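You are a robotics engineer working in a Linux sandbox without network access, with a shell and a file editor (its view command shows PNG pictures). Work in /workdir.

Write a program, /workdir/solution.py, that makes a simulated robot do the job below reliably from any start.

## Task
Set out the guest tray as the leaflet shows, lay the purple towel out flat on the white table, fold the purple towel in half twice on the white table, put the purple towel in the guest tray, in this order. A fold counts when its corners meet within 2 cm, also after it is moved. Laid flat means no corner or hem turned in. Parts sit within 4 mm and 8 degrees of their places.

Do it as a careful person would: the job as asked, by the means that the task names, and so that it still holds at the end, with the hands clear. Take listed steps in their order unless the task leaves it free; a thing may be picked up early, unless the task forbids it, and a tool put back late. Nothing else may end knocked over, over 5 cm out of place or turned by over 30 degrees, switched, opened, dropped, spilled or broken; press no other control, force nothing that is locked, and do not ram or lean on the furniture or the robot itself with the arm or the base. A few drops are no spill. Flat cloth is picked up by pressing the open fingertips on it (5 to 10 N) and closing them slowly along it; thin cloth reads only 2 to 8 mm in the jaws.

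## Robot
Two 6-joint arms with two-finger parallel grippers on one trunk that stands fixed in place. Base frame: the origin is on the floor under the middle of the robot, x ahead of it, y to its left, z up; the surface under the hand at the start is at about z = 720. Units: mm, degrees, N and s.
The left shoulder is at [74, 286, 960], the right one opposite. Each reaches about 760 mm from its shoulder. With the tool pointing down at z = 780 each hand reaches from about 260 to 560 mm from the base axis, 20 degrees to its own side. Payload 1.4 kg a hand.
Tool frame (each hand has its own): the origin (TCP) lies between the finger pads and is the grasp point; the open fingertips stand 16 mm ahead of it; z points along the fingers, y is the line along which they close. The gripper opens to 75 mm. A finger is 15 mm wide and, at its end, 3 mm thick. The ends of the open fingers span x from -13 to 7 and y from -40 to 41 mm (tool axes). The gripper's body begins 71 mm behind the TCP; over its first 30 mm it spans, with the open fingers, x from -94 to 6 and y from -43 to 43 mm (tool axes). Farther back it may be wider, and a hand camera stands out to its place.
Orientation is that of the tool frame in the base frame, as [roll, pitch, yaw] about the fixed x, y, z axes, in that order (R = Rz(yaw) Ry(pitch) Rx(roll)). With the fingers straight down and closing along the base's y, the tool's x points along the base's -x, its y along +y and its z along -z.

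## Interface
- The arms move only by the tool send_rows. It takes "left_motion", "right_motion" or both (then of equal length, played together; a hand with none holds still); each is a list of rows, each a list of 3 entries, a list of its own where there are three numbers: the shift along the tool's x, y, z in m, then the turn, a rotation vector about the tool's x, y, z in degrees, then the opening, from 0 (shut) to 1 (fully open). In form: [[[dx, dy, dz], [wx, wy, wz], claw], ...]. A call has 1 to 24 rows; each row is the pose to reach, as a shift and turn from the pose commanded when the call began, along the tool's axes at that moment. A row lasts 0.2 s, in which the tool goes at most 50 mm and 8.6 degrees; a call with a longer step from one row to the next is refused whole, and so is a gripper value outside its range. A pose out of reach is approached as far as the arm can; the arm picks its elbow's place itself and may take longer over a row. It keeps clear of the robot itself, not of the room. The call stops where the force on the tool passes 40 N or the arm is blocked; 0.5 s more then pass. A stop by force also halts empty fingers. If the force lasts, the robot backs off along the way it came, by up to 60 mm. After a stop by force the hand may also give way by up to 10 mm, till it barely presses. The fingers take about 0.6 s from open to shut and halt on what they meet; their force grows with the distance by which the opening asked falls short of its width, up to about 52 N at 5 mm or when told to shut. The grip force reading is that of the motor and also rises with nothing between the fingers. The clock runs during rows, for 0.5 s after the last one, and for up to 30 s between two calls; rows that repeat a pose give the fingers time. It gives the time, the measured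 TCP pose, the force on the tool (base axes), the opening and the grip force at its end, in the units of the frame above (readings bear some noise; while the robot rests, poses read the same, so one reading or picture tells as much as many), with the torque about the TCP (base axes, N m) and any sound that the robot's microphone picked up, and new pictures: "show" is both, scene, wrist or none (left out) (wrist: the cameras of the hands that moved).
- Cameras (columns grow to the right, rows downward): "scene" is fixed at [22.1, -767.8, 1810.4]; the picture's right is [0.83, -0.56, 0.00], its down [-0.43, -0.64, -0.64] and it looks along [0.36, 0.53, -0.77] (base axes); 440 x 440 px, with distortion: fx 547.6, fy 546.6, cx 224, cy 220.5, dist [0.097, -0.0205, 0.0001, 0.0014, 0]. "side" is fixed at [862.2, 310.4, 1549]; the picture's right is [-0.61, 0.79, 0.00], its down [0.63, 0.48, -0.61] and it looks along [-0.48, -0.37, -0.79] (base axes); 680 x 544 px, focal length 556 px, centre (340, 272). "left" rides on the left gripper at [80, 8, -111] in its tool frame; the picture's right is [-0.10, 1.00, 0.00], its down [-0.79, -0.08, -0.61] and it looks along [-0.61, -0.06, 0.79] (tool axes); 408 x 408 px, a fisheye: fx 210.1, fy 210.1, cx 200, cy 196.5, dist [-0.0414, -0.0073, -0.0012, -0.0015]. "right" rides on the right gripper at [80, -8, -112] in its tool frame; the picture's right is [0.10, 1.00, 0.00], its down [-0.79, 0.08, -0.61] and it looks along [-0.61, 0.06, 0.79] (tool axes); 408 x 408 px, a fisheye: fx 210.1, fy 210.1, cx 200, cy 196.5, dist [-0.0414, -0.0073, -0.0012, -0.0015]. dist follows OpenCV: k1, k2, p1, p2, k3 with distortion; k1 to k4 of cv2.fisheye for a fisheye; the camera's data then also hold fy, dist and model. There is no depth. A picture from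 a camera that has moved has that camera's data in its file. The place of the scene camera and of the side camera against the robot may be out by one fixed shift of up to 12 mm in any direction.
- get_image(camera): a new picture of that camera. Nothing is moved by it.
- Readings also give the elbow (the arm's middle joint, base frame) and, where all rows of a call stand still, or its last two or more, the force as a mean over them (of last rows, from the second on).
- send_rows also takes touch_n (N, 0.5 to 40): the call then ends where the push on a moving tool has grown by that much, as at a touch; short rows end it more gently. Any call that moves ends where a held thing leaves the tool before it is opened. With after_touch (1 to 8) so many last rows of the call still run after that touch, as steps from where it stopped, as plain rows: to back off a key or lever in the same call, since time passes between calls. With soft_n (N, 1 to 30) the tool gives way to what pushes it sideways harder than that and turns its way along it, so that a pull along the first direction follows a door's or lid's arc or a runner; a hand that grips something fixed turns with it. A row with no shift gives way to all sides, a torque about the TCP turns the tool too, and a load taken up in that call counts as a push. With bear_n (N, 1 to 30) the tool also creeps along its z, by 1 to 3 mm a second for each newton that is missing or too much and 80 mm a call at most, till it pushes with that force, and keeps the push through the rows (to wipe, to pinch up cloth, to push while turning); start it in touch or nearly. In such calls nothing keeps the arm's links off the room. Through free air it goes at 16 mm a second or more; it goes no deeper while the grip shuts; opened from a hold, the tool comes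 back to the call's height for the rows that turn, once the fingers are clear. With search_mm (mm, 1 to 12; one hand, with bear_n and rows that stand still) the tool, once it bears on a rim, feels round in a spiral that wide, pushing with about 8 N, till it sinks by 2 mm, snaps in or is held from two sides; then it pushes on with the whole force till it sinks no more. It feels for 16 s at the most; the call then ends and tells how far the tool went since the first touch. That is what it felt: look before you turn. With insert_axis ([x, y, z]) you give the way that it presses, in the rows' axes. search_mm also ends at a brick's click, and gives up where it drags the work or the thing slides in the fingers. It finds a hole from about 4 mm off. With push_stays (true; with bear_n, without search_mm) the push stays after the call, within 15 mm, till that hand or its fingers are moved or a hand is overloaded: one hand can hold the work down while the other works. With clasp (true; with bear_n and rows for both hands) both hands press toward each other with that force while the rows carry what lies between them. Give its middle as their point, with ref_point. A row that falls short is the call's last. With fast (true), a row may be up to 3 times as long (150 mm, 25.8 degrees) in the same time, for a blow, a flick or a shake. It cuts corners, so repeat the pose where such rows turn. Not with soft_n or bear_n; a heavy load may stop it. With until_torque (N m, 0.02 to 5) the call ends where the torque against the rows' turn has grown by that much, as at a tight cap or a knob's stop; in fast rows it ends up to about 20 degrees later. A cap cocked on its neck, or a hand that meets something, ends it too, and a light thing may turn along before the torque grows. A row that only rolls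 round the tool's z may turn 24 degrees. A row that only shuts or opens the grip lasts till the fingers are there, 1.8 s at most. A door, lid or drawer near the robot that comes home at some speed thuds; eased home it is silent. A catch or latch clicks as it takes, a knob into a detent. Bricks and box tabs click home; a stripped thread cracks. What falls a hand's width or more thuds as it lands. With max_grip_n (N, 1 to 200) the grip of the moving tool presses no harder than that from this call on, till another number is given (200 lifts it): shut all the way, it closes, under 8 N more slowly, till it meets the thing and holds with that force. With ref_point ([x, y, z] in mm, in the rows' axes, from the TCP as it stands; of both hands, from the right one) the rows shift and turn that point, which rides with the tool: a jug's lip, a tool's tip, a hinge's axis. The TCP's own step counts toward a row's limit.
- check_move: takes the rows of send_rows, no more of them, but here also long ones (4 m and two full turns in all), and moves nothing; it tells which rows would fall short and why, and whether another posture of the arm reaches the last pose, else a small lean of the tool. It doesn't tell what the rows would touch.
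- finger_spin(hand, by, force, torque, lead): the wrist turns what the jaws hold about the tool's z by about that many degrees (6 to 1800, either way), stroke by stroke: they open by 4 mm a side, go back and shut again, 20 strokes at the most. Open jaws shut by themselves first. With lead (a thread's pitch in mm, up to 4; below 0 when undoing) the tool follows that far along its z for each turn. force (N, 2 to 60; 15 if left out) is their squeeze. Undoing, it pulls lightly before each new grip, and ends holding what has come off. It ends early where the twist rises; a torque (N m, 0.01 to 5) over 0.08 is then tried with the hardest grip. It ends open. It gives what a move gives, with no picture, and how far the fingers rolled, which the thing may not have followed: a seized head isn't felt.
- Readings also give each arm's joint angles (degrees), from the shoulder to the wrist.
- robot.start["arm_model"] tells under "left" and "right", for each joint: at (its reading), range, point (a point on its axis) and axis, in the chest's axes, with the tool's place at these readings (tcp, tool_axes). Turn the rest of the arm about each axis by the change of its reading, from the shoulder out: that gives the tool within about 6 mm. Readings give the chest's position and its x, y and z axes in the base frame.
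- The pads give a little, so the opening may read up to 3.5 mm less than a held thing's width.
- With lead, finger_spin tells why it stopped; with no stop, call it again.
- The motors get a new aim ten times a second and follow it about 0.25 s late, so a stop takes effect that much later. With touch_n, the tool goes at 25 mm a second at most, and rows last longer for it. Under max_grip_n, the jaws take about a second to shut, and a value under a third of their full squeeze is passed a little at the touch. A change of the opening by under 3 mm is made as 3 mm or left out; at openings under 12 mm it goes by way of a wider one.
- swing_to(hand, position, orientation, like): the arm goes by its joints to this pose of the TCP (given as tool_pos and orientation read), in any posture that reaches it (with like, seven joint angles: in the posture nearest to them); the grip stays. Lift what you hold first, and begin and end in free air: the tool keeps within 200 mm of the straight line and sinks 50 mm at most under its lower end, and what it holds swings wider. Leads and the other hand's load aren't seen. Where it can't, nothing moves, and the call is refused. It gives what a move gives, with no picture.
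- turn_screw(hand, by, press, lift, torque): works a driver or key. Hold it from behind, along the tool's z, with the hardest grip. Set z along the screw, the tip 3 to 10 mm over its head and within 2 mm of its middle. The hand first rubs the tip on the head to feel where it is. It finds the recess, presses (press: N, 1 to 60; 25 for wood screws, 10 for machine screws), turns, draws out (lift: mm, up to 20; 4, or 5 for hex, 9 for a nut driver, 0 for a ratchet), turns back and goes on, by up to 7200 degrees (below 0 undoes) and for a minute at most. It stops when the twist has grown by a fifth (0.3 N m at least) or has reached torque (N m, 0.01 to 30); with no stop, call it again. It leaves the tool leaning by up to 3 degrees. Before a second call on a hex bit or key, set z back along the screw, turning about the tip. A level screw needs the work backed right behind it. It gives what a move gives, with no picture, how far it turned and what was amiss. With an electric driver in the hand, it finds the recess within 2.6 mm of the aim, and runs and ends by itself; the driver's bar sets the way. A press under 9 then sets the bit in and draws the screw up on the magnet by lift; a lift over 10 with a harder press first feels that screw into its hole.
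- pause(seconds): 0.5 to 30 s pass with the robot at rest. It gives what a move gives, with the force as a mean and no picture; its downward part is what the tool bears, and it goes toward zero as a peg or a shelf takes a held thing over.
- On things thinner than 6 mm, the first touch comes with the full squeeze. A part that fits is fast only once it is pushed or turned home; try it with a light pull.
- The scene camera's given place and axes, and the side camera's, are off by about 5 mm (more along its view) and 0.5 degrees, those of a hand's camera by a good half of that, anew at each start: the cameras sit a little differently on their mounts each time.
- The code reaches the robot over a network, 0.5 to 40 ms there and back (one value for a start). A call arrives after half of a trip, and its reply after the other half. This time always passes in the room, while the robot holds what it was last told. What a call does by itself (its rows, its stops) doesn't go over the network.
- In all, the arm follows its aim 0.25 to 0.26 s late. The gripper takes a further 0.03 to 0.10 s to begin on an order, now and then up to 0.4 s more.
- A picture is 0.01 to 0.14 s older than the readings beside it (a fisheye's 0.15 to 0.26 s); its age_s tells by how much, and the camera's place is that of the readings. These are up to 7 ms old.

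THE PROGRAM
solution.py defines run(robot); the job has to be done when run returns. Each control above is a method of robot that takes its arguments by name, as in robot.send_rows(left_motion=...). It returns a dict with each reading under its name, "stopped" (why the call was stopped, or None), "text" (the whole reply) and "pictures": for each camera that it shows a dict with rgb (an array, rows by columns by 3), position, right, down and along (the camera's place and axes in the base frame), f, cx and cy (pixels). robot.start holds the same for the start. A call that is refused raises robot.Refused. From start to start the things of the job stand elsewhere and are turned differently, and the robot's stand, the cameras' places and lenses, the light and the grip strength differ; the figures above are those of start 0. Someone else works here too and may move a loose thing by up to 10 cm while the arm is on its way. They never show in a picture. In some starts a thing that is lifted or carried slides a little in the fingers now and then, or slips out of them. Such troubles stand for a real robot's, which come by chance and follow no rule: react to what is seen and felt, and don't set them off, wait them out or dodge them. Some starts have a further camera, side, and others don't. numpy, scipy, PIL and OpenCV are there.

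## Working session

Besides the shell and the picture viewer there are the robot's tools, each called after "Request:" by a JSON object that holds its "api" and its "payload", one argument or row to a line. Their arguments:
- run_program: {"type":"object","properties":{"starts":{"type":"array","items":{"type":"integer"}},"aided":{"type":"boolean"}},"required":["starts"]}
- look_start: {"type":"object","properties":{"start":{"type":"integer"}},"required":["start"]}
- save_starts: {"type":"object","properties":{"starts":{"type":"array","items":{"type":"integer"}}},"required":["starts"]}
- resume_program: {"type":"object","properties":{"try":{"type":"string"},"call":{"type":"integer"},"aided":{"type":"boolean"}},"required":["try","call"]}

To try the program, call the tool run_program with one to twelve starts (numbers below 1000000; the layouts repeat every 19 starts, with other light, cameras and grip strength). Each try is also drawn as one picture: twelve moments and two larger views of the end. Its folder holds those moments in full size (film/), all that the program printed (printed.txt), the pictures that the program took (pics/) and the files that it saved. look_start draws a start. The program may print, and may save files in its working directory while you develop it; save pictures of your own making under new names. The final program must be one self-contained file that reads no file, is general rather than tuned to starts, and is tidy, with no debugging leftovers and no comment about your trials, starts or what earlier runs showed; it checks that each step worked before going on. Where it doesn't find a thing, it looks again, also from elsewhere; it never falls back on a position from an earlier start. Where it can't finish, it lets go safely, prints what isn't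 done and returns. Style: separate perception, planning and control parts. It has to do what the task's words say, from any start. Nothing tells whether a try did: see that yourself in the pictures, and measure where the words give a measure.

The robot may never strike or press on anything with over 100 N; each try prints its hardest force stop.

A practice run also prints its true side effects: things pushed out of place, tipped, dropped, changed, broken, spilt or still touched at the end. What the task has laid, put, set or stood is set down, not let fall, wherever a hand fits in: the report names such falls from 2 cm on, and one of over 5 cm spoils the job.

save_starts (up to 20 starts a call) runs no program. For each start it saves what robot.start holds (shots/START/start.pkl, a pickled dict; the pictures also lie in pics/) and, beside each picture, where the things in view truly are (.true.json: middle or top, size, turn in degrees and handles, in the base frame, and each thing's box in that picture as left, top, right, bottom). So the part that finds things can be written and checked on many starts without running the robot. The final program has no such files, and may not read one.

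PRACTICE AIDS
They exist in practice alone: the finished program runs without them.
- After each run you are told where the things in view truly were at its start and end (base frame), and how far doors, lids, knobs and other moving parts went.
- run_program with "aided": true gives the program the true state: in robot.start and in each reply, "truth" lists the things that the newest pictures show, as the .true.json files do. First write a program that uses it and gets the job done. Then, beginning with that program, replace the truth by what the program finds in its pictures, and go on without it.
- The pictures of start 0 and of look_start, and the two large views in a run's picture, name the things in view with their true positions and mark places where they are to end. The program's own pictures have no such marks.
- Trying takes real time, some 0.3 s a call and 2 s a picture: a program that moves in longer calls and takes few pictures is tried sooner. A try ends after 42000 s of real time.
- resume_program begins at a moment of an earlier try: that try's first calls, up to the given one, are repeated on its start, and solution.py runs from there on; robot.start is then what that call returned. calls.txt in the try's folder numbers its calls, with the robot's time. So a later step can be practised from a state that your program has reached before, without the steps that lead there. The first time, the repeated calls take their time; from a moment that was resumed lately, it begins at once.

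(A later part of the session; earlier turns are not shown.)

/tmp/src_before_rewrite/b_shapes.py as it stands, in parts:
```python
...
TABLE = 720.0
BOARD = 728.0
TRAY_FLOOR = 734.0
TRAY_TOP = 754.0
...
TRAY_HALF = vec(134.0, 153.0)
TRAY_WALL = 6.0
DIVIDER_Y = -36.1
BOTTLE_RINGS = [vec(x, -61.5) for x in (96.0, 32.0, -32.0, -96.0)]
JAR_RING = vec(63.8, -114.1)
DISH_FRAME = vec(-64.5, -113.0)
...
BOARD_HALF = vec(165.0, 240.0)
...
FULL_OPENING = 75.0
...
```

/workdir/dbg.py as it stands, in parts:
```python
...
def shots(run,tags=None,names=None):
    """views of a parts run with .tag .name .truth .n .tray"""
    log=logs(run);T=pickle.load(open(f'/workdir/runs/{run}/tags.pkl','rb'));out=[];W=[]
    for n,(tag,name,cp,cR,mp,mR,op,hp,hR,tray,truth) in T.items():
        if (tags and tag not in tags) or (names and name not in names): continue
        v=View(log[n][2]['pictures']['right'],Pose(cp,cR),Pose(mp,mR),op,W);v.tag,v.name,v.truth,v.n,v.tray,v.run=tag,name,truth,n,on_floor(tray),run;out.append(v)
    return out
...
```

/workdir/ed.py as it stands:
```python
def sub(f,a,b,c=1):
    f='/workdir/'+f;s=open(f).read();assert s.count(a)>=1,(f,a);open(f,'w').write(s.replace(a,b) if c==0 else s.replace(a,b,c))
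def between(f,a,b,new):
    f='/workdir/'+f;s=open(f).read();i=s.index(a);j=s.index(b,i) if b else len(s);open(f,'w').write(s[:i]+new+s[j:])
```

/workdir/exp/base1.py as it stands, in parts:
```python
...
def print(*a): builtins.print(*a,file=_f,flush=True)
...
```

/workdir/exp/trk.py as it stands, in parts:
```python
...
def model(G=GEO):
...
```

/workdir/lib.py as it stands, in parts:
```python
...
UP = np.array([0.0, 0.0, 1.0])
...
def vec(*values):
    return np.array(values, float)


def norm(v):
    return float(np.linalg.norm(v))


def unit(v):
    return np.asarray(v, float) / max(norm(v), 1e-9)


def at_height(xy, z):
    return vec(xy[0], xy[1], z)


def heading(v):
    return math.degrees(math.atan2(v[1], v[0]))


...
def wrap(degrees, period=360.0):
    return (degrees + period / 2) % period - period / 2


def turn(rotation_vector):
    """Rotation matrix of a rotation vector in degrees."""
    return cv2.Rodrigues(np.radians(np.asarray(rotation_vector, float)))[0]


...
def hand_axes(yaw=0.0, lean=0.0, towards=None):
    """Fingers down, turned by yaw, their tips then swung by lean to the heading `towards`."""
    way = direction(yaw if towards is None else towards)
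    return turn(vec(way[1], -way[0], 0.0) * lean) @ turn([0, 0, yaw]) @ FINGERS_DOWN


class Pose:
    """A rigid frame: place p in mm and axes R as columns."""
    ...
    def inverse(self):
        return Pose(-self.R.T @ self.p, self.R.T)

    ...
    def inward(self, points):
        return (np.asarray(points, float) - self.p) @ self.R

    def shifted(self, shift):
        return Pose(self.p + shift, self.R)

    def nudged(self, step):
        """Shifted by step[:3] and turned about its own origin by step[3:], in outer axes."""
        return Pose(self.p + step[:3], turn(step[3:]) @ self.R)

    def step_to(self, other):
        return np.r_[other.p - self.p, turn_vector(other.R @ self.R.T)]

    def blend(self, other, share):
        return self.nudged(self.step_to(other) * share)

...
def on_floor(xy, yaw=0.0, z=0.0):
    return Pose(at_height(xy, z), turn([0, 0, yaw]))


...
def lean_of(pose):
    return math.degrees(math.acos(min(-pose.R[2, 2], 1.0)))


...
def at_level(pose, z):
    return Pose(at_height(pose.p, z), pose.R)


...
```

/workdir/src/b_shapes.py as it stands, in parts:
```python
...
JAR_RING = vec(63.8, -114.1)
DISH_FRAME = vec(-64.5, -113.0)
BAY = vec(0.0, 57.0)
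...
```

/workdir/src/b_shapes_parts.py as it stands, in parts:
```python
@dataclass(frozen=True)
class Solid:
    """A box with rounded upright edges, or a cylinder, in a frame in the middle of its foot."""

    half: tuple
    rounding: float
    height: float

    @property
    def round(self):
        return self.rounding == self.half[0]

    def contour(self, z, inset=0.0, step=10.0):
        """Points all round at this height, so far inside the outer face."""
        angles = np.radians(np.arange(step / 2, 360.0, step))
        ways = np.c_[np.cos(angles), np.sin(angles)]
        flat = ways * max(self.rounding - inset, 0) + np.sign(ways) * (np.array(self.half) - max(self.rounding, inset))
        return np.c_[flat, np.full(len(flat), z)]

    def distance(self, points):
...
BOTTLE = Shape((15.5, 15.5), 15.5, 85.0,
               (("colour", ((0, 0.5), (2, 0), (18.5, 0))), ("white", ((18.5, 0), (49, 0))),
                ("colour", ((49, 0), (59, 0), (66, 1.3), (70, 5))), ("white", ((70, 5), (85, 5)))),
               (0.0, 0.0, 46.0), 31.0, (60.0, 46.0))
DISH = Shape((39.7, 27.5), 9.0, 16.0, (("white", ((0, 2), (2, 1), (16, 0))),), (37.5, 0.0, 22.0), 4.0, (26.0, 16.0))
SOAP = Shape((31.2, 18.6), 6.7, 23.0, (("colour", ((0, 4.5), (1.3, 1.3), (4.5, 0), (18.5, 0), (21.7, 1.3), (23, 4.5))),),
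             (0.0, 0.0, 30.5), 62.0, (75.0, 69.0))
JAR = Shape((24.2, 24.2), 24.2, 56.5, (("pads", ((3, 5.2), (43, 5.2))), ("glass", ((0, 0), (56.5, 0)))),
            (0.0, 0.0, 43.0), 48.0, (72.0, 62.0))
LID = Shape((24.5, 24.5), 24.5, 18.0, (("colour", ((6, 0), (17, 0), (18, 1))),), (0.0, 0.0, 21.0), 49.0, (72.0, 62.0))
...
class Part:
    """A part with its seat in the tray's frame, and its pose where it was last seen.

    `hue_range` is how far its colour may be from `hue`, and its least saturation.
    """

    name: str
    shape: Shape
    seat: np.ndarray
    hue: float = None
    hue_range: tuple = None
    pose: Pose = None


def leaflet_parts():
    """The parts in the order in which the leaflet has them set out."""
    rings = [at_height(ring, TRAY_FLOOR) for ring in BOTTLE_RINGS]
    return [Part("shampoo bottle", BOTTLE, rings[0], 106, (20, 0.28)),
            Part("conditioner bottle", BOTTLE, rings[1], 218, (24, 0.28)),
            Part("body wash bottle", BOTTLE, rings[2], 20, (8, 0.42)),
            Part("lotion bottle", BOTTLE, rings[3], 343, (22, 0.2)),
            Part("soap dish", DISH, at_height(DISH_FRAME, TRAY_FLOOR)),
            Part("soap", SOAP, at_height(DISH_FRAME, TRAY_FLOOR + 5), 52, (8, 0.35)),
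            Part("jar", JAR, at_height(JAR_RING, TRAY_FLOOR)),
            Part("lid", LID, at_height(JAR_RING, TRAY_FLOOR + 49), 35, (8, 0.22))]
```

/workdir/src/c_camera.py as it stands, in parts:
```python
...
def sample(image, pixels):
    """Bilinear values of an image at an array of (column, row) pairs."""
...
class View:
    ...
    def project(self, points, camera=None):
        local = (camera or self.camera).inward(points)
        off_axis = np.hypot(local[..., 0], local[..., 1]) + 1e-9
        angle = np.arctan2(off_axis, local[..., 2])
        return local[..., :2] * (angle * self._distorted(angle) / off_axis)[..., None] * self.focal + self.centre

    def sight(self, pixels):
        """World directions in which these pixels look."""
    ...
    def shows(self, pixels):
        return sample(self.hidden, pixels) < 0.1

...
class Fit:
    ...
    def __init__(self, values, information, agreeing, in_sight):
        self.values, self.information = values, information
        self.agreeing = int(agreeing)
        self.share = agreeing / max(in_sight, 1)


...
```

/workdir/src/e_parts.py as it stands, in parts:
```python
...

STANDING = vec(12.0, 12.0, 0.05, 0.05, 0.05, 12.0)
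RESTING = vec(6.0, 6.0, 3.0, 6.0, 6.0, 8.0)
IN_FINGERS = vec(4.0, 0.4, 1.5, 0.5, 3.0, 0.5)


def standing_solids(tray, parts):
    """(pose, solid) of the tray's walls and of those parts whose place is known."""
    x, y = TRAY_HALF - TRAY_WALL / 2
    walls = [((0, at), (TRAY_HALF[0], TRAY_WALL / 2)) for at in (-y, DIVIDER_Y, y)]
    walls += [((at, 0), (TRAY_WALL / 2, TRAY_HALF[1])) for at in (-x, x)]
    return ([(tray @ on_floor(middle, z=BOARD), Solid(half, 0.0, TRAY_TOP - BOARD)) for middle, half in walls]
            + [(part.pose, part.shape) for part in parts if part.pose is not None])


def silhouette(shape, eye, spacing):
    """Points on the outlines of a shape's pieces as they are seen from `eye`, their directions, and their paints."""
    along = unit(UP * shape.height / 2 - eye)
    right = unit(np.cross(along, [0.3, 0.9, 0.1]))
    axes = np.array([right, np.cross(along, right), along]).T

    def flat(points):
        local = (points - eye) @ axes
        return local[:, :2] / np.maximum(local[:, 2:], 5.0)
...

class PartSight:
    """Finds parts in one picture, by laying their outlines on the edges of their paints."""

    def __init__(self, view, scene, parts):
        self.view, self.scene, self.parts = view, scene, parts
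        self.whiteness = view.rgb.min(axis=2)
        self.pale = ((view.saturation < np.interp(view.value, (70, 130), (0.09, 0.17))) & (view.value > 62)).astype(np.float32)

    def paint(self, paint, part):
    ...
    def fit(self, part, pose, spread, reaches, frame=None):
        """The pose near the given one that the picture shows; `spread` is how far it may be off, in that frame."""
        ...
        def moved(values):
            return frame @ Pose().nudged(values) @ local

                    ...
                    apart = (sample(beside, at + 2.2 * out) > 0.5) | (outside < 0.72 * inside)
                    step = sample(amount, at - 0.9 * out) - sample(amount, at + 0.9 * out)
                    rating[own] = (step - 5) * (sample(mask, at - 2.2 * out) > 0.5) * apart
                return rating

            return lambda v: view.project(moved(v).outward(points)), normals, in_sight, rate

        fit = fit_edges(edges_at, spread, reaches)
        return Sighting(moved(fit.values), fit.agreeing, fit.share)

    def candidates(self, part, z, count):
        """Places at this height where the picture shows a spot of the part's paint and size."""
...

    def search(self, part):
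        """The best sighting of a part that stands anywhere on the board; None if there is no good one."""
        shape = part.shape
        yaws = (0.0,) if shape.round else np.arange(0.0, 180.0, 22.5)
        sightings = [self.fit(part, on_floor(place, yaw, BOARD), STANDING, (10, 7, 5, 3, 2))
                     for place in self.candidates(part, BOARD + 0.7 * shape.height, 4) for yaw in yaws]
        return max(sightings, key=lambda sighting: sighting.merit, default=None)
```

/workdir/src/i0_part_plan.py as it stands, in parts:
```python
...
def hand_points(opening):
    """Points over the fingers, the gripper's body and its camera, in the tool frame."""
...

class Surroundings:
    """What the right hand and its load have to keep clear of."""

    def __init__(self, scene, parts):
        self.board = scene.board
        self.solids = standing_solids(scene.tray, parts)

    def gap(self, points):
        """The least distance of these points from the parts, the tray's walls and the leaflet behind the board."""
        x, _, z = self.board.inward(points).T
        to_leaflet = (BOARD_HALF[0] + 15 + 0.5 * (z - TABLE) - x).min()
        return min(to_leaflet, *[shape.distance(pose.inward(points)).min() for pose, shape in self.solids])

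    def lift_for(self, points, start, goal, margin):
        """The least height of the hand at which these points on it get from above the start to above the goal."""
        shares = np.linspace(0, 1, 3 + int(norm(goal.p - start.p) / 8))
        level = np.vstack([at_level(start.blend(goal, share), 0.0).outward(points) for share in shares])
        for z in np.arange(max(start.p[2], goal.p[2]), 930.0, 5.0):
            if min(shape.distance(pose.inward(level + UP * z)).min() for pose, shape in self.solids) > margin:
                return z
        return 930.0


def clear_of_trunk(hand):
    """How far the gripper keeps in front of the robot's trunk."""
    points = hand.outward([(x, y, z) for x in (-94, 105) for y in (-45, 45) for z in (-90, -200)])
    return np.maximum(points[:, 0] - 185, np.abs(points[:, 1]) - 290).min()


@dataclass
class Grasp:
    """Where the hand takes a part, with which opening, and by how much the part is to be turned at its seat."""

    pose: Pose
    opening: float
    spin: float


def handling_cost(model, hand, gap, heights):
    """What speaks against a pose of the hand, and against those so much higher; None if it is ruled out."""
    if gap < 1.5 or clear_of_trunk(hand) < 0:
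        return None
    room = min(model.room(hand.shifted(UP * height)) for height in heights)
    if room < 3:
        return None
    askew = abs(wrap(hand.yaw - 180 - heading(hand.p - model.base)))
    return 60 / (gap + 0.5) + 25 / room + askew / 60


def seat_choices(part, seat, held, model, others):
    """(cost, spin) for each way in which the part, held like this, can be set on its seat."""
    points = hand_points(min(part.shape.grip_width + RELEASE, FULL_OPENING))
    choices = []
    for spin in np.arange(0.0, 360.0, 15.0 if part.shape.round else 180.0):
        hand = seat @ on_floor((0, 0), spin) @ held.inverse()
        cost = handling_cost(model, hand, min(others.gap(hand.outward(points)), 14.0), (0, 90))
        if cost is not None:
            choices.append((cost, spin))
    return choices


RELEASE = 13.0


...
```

```bash
cd /workdir && python - <<'E'
from ed import *
f='src/e_parts.py'
between(f,'STANDING =','def silhouette','''STANDING = vec(12.0, 12.0, 0.05, 0.05, 0.05, 12.0)
RESTING = vec(8.0, 8.0, 4.0, 8.0, 8.0, 12.0)
IN_FINGERS = vec(4.0, 0.4, 3.0, 0.5, 3.0, 0.5)


def standing_solids(tray, parts):
    """(pose, solid) of the tray's walls and of those parts whose place is known."""
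    x, y = TRAY_HALF - TRAY_WALL / 2
    walls = [((0, at), (TRAY_HALF[0], TRAY_WALL / 2)) for at in (-y, DIVIDER_Y, y)]
    walls += [((at, 0), (TRAY_WALL / 2, TRAY_HALF[1])) for at in (-x, x)]
    return ([(tray @ on_floor(middle, z=BOARD), Solid(half, 0.0, TRAY_TOP - BOARD)) for middle, half in walls]
            + [(part.pose, part.shape) for part in parts if part.pose is not None])


def tilt_of(pose):
    return math.degrees(math.acos(np.clip(pose.R[2, 2], -1, 1)))


''')
between(f,'@dataclass\nclass Sighting','class PartSight','''@dataclass
class Sighting:
    """A part's pose in a picture, with the number of outline points that bear it out and of those in sight."""

    pose: Pose
    agreeing: int
    in_sight: int
    usual_share: float

    @property
    def merit(self):
        return self.agreeing - self.usual_share * self.in_sight

    @property
    def sure(self):
        return self.agreeing > 22 and self.merit > 0


''')
sub(f,'return Sighting(moved(fit.values), fit.agreeing, fit.share)','return Sighting(moved(fit.values), fit.agreeing, fit.in_sight, 0.27 if shape is JAR else 0.38 if shape is BOTTLE else 0.5)')
sub('src/c_camera.py','self.agreeing = int(agreeing)','self.agreeing, self.in_sight = int(agreeing), int(in_sight)')
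between(f,'    def search(self, part):',None,'''    def floor_at(self, place):
        in_tray = np.all(np.abs(self.scene.tray.inward(place)[:2]) < TRAY_HALF)
        return TRAY_FLOOR if in_tray else BOARD if np.all(np.abs(self.scene.board.inward(place)[:2]) < BOARD_HALF) else TABLE

    def standing(self, part):
        """Sightings of a part that stands upright anywhere, the best first."""
        shape = part.shape
        yaws = (0.0,) if shape.round else np.arange(0.0, 180.0, 22.5)
        sightings = [self.fit(part, on_floor(place, yaw, self.floor_at(place)), STANDING, (10, 7, 5, 3, 2))
                     for place in self.candidates(part, BOARD + 0.7 * shape.height, 4) for yaw in yaws]
        return sorted(sightings, key=lambda sighting: -sighting.merit)

    def toppled(self, part):
        """Sightings of a part that lies or leans anywhere, the best first."""
        shape = part.shape
        tilts = (0.0, 15.0) if shape.height < 50 else (30.0, 60.0, 88.0)
        sightings = []
        for place in self.candidates(part, TRAY_TOP, 2):
            for axes in [turn([0, 0, yaw]) @ turn([0, tilt, 0]) for tilt in tilts for yaw in range(0, 360, 30)]:
                middle = place + unit(self.view.camera.p - place) * 25 * max(axes[2, 2] - 0.3, 0) * (shape.height > 50)
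                sightings.append(self.fit(part, Pose(middle - axes[:, 2] * 0.65 * shape.height, axes), 2 * RESTING, (12, 8, 5)))
        sightings = sorted(sightings, key=lambda sighting: -sighting.merit)[:8]
        sightings = [self.fit(part, sighting.pose, 2 * RESTING, (7, 5, 3, 2, 2)) for sighting in sightings]
        return sorted(sightings, key=lambda sighting: -sighting.merit)

    def refresh(self, part):
        """The part where it was, or near there."""
        on_level = tilt_of(part.pose) < 1 and abs(part.pose.p[2] - self.floor_at(part.pose.p)) < 1
        return self.fit(part, part.pose, STANDING if on_level else RESTING, (8, 5, 3, 2, 2))

    def in_fingers(self, part, held):
        """The part as the fingers have it, given how they had it before; it may have slid."""
        hand = self.view.hand
        slides = [vec(0, 0, 0), UP * -7, UP * -14, UP * -22]
        sightings = [self.fit(part, (hand @ held).shifted(slide), IN_FINGERS, (7, 5, 3, 2, 2), hand) for slide in slides]
        return max(sightings, key=lambda sighting: sighting.merit * (1.1 if sighting is sightings[0] else 1))
''')
f='src/i0_part_plan.py'
between(f,'class Surroundings',None,'''def clear_of_trunk(hand):
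    """How far the gripper keeps in front of the robot's trunk."""
    points = hand.outward([(x, y, z) for x in (-94, 105) for y in (-42, 42) for z in (-90, -200)])
    return np.maximum(points[:, 0] - 178, np.abs(points[:, 1]) - 470).min()


def swing_of(model, hand):
    """The hand's yaw, counted through the middle of the range of its wrist."""
    outward = heading(hand.p - model.base)
    return outward + wrap(heading(hand.R[:, 1]) - 90 - outward)


def way_between(model, start, goal):
    """Poses from start to goal that turn the hand the way that its wrist can, and keep it clear of the trunk."""
    swing = swing_of(model, goal) - swing_of(model, start)
    unswung = Pose(goal.p, turn(UP * -swing) @ goal.R)
    count = 1 + int(max(abs(swing) / 20, norm(start.step_to(unswung)[3:]) / 20, norm(goal.p - start.p) / 60))
    poses = [start.blend(unswung, k / count).nudged(np.r_[0, 0, 0, UP * swing * k / count]) for k in range(1, count)]
    return [pose.shifted(vec(max(-clear_of_trunk(pose), 0), 0, 0)) for pose in poses] + [goal]


class Surroundings:
    """What the right hand and its load have to keep clear of."""

    def __init__(self, scene, parts):
        self.board = scene.board
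        self.solids = standing_solids(scene.tray, parts) + [
            (scene.board.shifted(UP * (BOARD - 100)), Solid(BOARD_HALF + 100, 0.0, 100.0)),
            (scene.tray.shifted(UP * BOARD), Solid(TRAY_HALF, 0.0, TRAY_FLOOR - BOARD))]
        self.solids += [(scene.tray @ on_floor(ring, z=TRAY_FLOOR), Solid((radius, radius), radius, 14.0))
                        for ring, radius in [(ring, 19.4) for ring in BOTTLE_RINGS] + [(JAR_RING, 28.2)]]

    def distance(self, points):
        return min(solid.distance(pose.inward(points)).min() for pose, solid in self.solids)

    def gap(self, points):
        """The least distance of these points from the things, and from the leaflet that leans behind the board."""
        x, _, z = self.board.inward(points).T
        return min((BOARD_HALF[0] + 15 + 0.5 * (z - TABLE) - x).min(), self.distance(points))

    def way_over(self, model, points, start, goal, margin):
        """Poses that take these points on the hand up, across at the least height that clears all, and down."""
        way = [at_level(pose, 0.0) for pose in [start] + way_between(model, start, goal)]
        swept = np.vstack([a.blend(b, share).outward(points) for a, b in zip(way, way[1:]) for share in np.linspace(0, 1, 6)])
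        z = min(start.p[2], goal.p[2])
        while z < 930 and self.distance(swept + UP * z) < margin:
            z += 5
        across = [at_level(pose, z) for pose in way]
        return [at_level(start, max(z, start.p[2]))] + across[1:-1] + [at_level(goal, max(z, goal.p[2])), goal]

    def free_spots(self, near):
        """Upright poses on the board with room around them, the roomiest and nearest first."""
        spots = [self.board @ on_floor((x, y), z=BOARD) for x in range(-90, 140, 25) for y in range(-200, -110, 20)]
        rated = sorted(spots, key=lambda spot: norm(spot.p - near) / 20 - min(self.distance(spot.p + UP * vec(30, 60)[:, None] * 1.0), 30)
                       - min(solid.distance(pose.inward(spot.p + UP * 15)) for pose, solid in self.solids[:-7]))
        return rated[:3]


@dataclass
class Grasp:
    """How the hand takes a part, in the part's frame, with which opening, and where the part is to be set."""

    grip: Pose
    opening: float
    target: Pose


def handling_cost(model, hand, gap):
    """What speaks against a pose of the hand that leaves this gap; None if it is ruled out."""
    if gap < 1.5 or clear_of_trunk(hand) < 0 or lean_of(hand) > 62:
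        return None
    room = min(model.room(hand), model.room(hand.shifted(UP * 80)))
    if room < 3:
        return None
    askew = abs(swing_of(model, hand) - heading(hand.p - model.base))
    return 60 / (gap + 0.5) + 25 / room + askew / 60 + lean_of(hand) / 8


def best_spin(part, target, held, model, others):
    """(cost, pose) of the best way to turn a part that is held like this when it is set on the target."""
    points = hand_points(release_opening(part))
    choices = [(math.inf, None)]
    for spin in np.arange(0.0, 360.0, 15.0 if part.shape.round else 180.0):
        pose = target @ on_floor((0, 0), spin)
        hand = pose @ held.inverse()
        cost = handling_cost(model, hand, min(others.gap(hand.outward(points)), 14.0))
        if cost is not None:
            choices.append((cost, pose))
    return min(choices, key=lambda choice: choice[0])


def release_opening(part):
    return min(part.shape.grip_width + 13.0, FULL_OPENING)


def grips(part, crosswise):
    """(grip, width) of the ways to take a part; with `crosswise` also those that won't do at its seat."""
    shape = part.shape
    leans = (0, 8, -8, 16, -16, 24, 32) if tilt_of(part.pose) < 12 else (0, 15, -15, 30, -30, 45, -45, 60, -60)
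    for lean in leans:
        for back in (0, 5) if tilt_of(part.pose) > 60 else (0,):
            for yaw in np.arange(0.0, 360.0, 15.0) if shape.round else (90.0, -90.0):
                for end in (0.0, 180.0) if shape is DISH else (0.0,):
                    yield on_floor((0, 0), end) @ Pose(shape.grip, hand_axes(yaw, lean)) @ Pose(UP * -back), shape.grip_width
        if crosswise and shape is SOAP:
            yield from [(Pose(shape.grip, hand_axes(yaw, lean)), 2 * shape.half[1]) for yaw in (0.0, 180.0)]


def plan_grasp(part, target, model, others, crosswise=False):
    """The grasp that leaves most room, both where the part is and at the target; None if there is none."""
    shape, least, best, at_target = part.shape, math.inf, None, {}
    for grip, width in grips(part, crosswise):
        hand = part.pose @ grip
        if abs(hand.R[2, 1]) > 0.2 or (lean_of(hand) + lean_of(grip)) / 8 + 8 > least:
            continue
        openings = [opening + width - shape.grip_width for opening in shape.openings]
        gaps = [min(others.gap(hand.outward(hand_points(opening))), (opening - width) / 2) for opening in openings]
        cost = handling_cost(model, hand, max(gaps))
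        if cost is None or cost > least:
            continue
        kind = tuple(np.round(np.r_[grip.R[2], grip.p[2]], 2)) if shape.round else len(at_target)
        if kind not in at_target:
            at_target[kind] = best_spin(part, target, grip.inverse(), model, others)[0]
        if cost + at_target[kind] < least:
            least, best = cost + at_target[kind], Grasp(grip, openings[int(np.argmax(gaps))], target)
    return best
''')
between(f,'    def free_spots','\n\n@dataclass\nclass Grasp','''    def free_spots(self):
        """Upright poses on the board, the roomiest first."""
        spots = [self.board @ on_floor((x, y), z=BOARD) for x in range(-90, 130, 20) for y in range(-200, -110, 20)]
        return sorted(spots, key=lambda spot: -min(solid.distance(pose.inward(spot.p + UP * 12)) for pose, solid in self.things))
''')
sub(f,'''        self.solids = standing_solids(scene.tray, parts) + [''','''        self.things = standing_solids(scene.tray, parts)
        self.solids = self.things + [''')
f='src/b_shapes_parts.py'
sub(f,'''    `hue_range` is how far its colour may be from `hue`, and its least saturation.''','''    `depth` is how far it sinks below the rim of its seat, `hue_range` how far its colour may be from `hue`,
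    and its least saturation. `base` is the part that it is set on, if any.''')
sub(f,'''    seat: np.ndarray
''','''    seat: np.ndarray
    depth: float
''')
sub(f,'''    pose: Pose = None
''','''    base: "Part" = None
    pose: Pose = None
''')
between(f,'    return [Part("shampoo',None,'''    dish = Part("soap dish", DISH, at_height(DISH_FRAME, TRAY_FLOOR), 5.0)
    jar = Part("jar", JAR, at_height(JAR_RING, TRAY_FLOOR), 12.0)
    return [Part("shampoo bottle", BOTTLE, rings[0], 14.0, 106, (20, 0.28)),
            Part("conditioner bottle", BOTTLE, rings[1], 14.0, 218, (24, 0.28)),
            Part("body wash bottle", BOTTLE, rings[2], 14.0, 20, (8, 0.42)),
            Part("lotion bottle", BOTTLE, rings[3], 14.0, 343, (22, 0.2)),
            dish, Part("soap", SOAP, dish.seat + UP * 5, 11.0, 52, (8, 0.35), dish),
            jar, Part("lid", LID, jar.seat + UP * 49.5, 6.5, 35, (8, 0.22), jar)]


''')
sub('src/b_shapes.py','DISH_FRAME = vec(-64.5, -113.0)','DISH_FRAME = vec(-64.0, -113.0)')
E
cat > t72.py <<'E'
from dbg import *
# the dish frame and jar ring seen from above, averaged over views
acc=0;n=0
for k in(0,1,3,7,8,9,11,14,15,17):
    for v in shots(f'026_start{k}',('hover','left','down'),('conditioner bottle','body wash bottle')):
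        X,Y=np.meshgrid(np.arange(-120,-10,.125),np.arange(-75,-150,-.125));P=v.tray.outward(np.stack([X,Y,X*0+739],-1));px=v.project(P)
        if v.shows(px).mean()<.98 or abs(np.array(v.truth['bamboo guest tray']['centre'][:2])-v.tray.p[:2]).max()>0: continue
        g=sample(v.grey,px);acc=acc+g/g.mean();n+=1
a=acc/n;print(n);cv2.imwrite('tmp/a.png',np.clip((a-.5)*220,0,255))
d=a-cv2.GaussianBlur(a,(0,0),25)
px=d[200:400].mean(0);py=d[:,300:600].mean(1)
for nm,p,c in(('x',px,X[0]),('y',py,Y[:,0])):
    g=np.gradient(cv2.GaussianBlur(p[None],(0,0),2)[0]);i=[j for j in range(5,len(g)-5) if abs(g[j])==abs(g[j-5:j+6]).max() and abs(g[j])>.002];print(nm,[(round(c[j],1),round(g[j]*1000)) for j in i])
E
python build.py; python t72.py
```

```text
41
x [(np.float64(-110.5), -3), (np.float64(-107.1), 22), (np.float64(-104.5), -30), (np.float64(-102.2), 13), (np.float64(-25.1), -14), (np.float64(-22.9), 23), (np.float64(-20.5), -15), (np.float64(-18.5), 4), (np.float64(-10.8), 3)]
y [(np.float64(-77.1), -4), (np.float64(-80.2), -7), (np.float64(-82.9), 31), (np.float64(-85.8), -26), (np.float64(-88.1), 5), (np.float64(-140.6), -4), (np.float64(-142.6), 7), (np.float64(-145.5), -9), (np.float64(-147.0), 12)][ WARN:0@4.492] global loadsave.cpp:1063 imwrite_ Unsupported depth image for selected encoder is fallbacked to CV_8U.
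```

View /workdir/tmp/a.png

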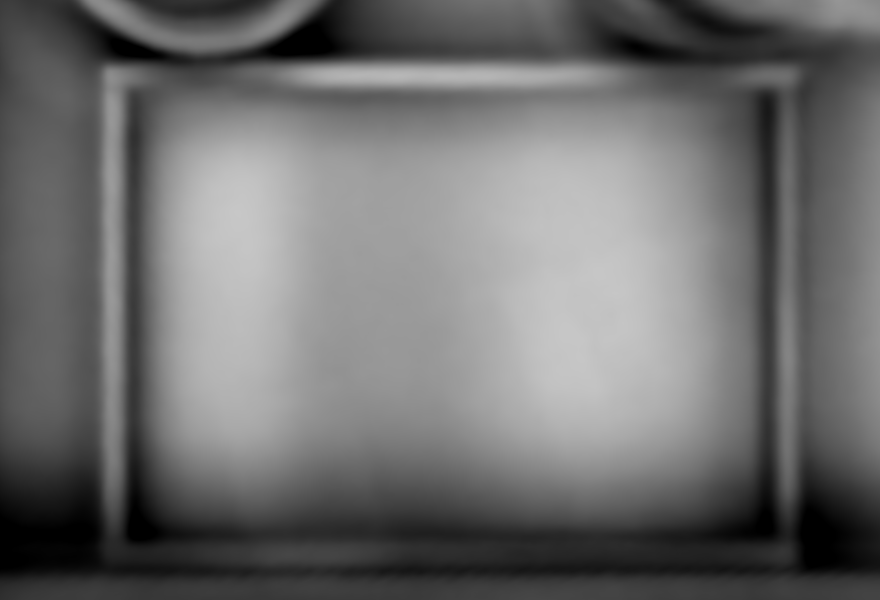

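```bash
cd /workdir; ls; wc -l src/*.py; cat build.py; cat ed.py
```

```text
build.py
dbg.py
dry.py
ed.py
exp
lastrun.py
lib.py
pics
pics.py
runs
shots
solution.py
src
start0
t1.py
t10.py
t11.py
t12.py
t13.py
t14.py
t15.py
t16.py
t17.py
t18.py
t2.py
t20.py
t21.py
t22.py
t23.py
t24.py
t25.py
t26.py
t27.py
t28.py
t29.py
t3.py
t30.py
t31.py
t32.py
t33.py
t34.py
t35.py
t36.py
t37.py
t38.py
t39.py
t4.py
t40.py
t41.py
t42.py
t43.py
t44.py
t45.py
t46.py
t47.py
t48.py
t49.py
t5.py
t50.py
t51.py
t52.py
t53.py
t54.py
t6.py
t60.py
t61.py
t62.py
t63.py
t64.py
t65.py
t66.py
t67.py
t68.py
t69.py
t7.py
t70.py
t71.py
t72.py
t8.py
t9.py
tmp
tools_mont.py
   94 src/a_geometry.py
   36 src/b_shapes.py
   80 src/b_shapes_parts.py
  182 src/c_camera.py
  100 src/d_tray.py
  183 src/e_parts.py
  146 src/f_towel.py
  118 src/g_kinematics.py
   50 src/h_plan.py
  150 src/i0_part_plan.py
  212 src/i_towel_plan.py
  205 src/j_control.py
   72 src/k_scene.py
  220 src/m_towel.py
 1848 total
import glob,sys
def source(final=False):
    text=''.join(open(f).read() for f in sorted(glob.glob('/workdir/src/*.py')))
    return ''.join(l for l in text.splitlines(True) if not(final and l.rstrip().endswith('#dev')))
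if __name__=='__main__':
    open('/workdir/lib.py','w').write(source()+'\ndef trace(*a,**k): pass\n')
    if len(sys.argv)>1: open('/workdir/solution.py','w').write(source(True) if sys.argv[1]=='final' else source()+'\n\n'+open('/workdir/exp/dev.py').read()+'\n\n'+open(sys.argv[1]).read())
def sub(f,a,b,c=1):
    f='/workdir/'+f;s=open(f).read();assert s.count(a)>=1,(f,a);open(f,'w').write(s.replace(a,b) if c==0 else s.replace(a,b,c))
def between(f,a,b,new):
    f='/workdir/'+f;s=open(f).read();i=s.index(a);j=s.index(b,i) if b else len(s);open(f,'w').write(s[:i]+new+s[j:])
```

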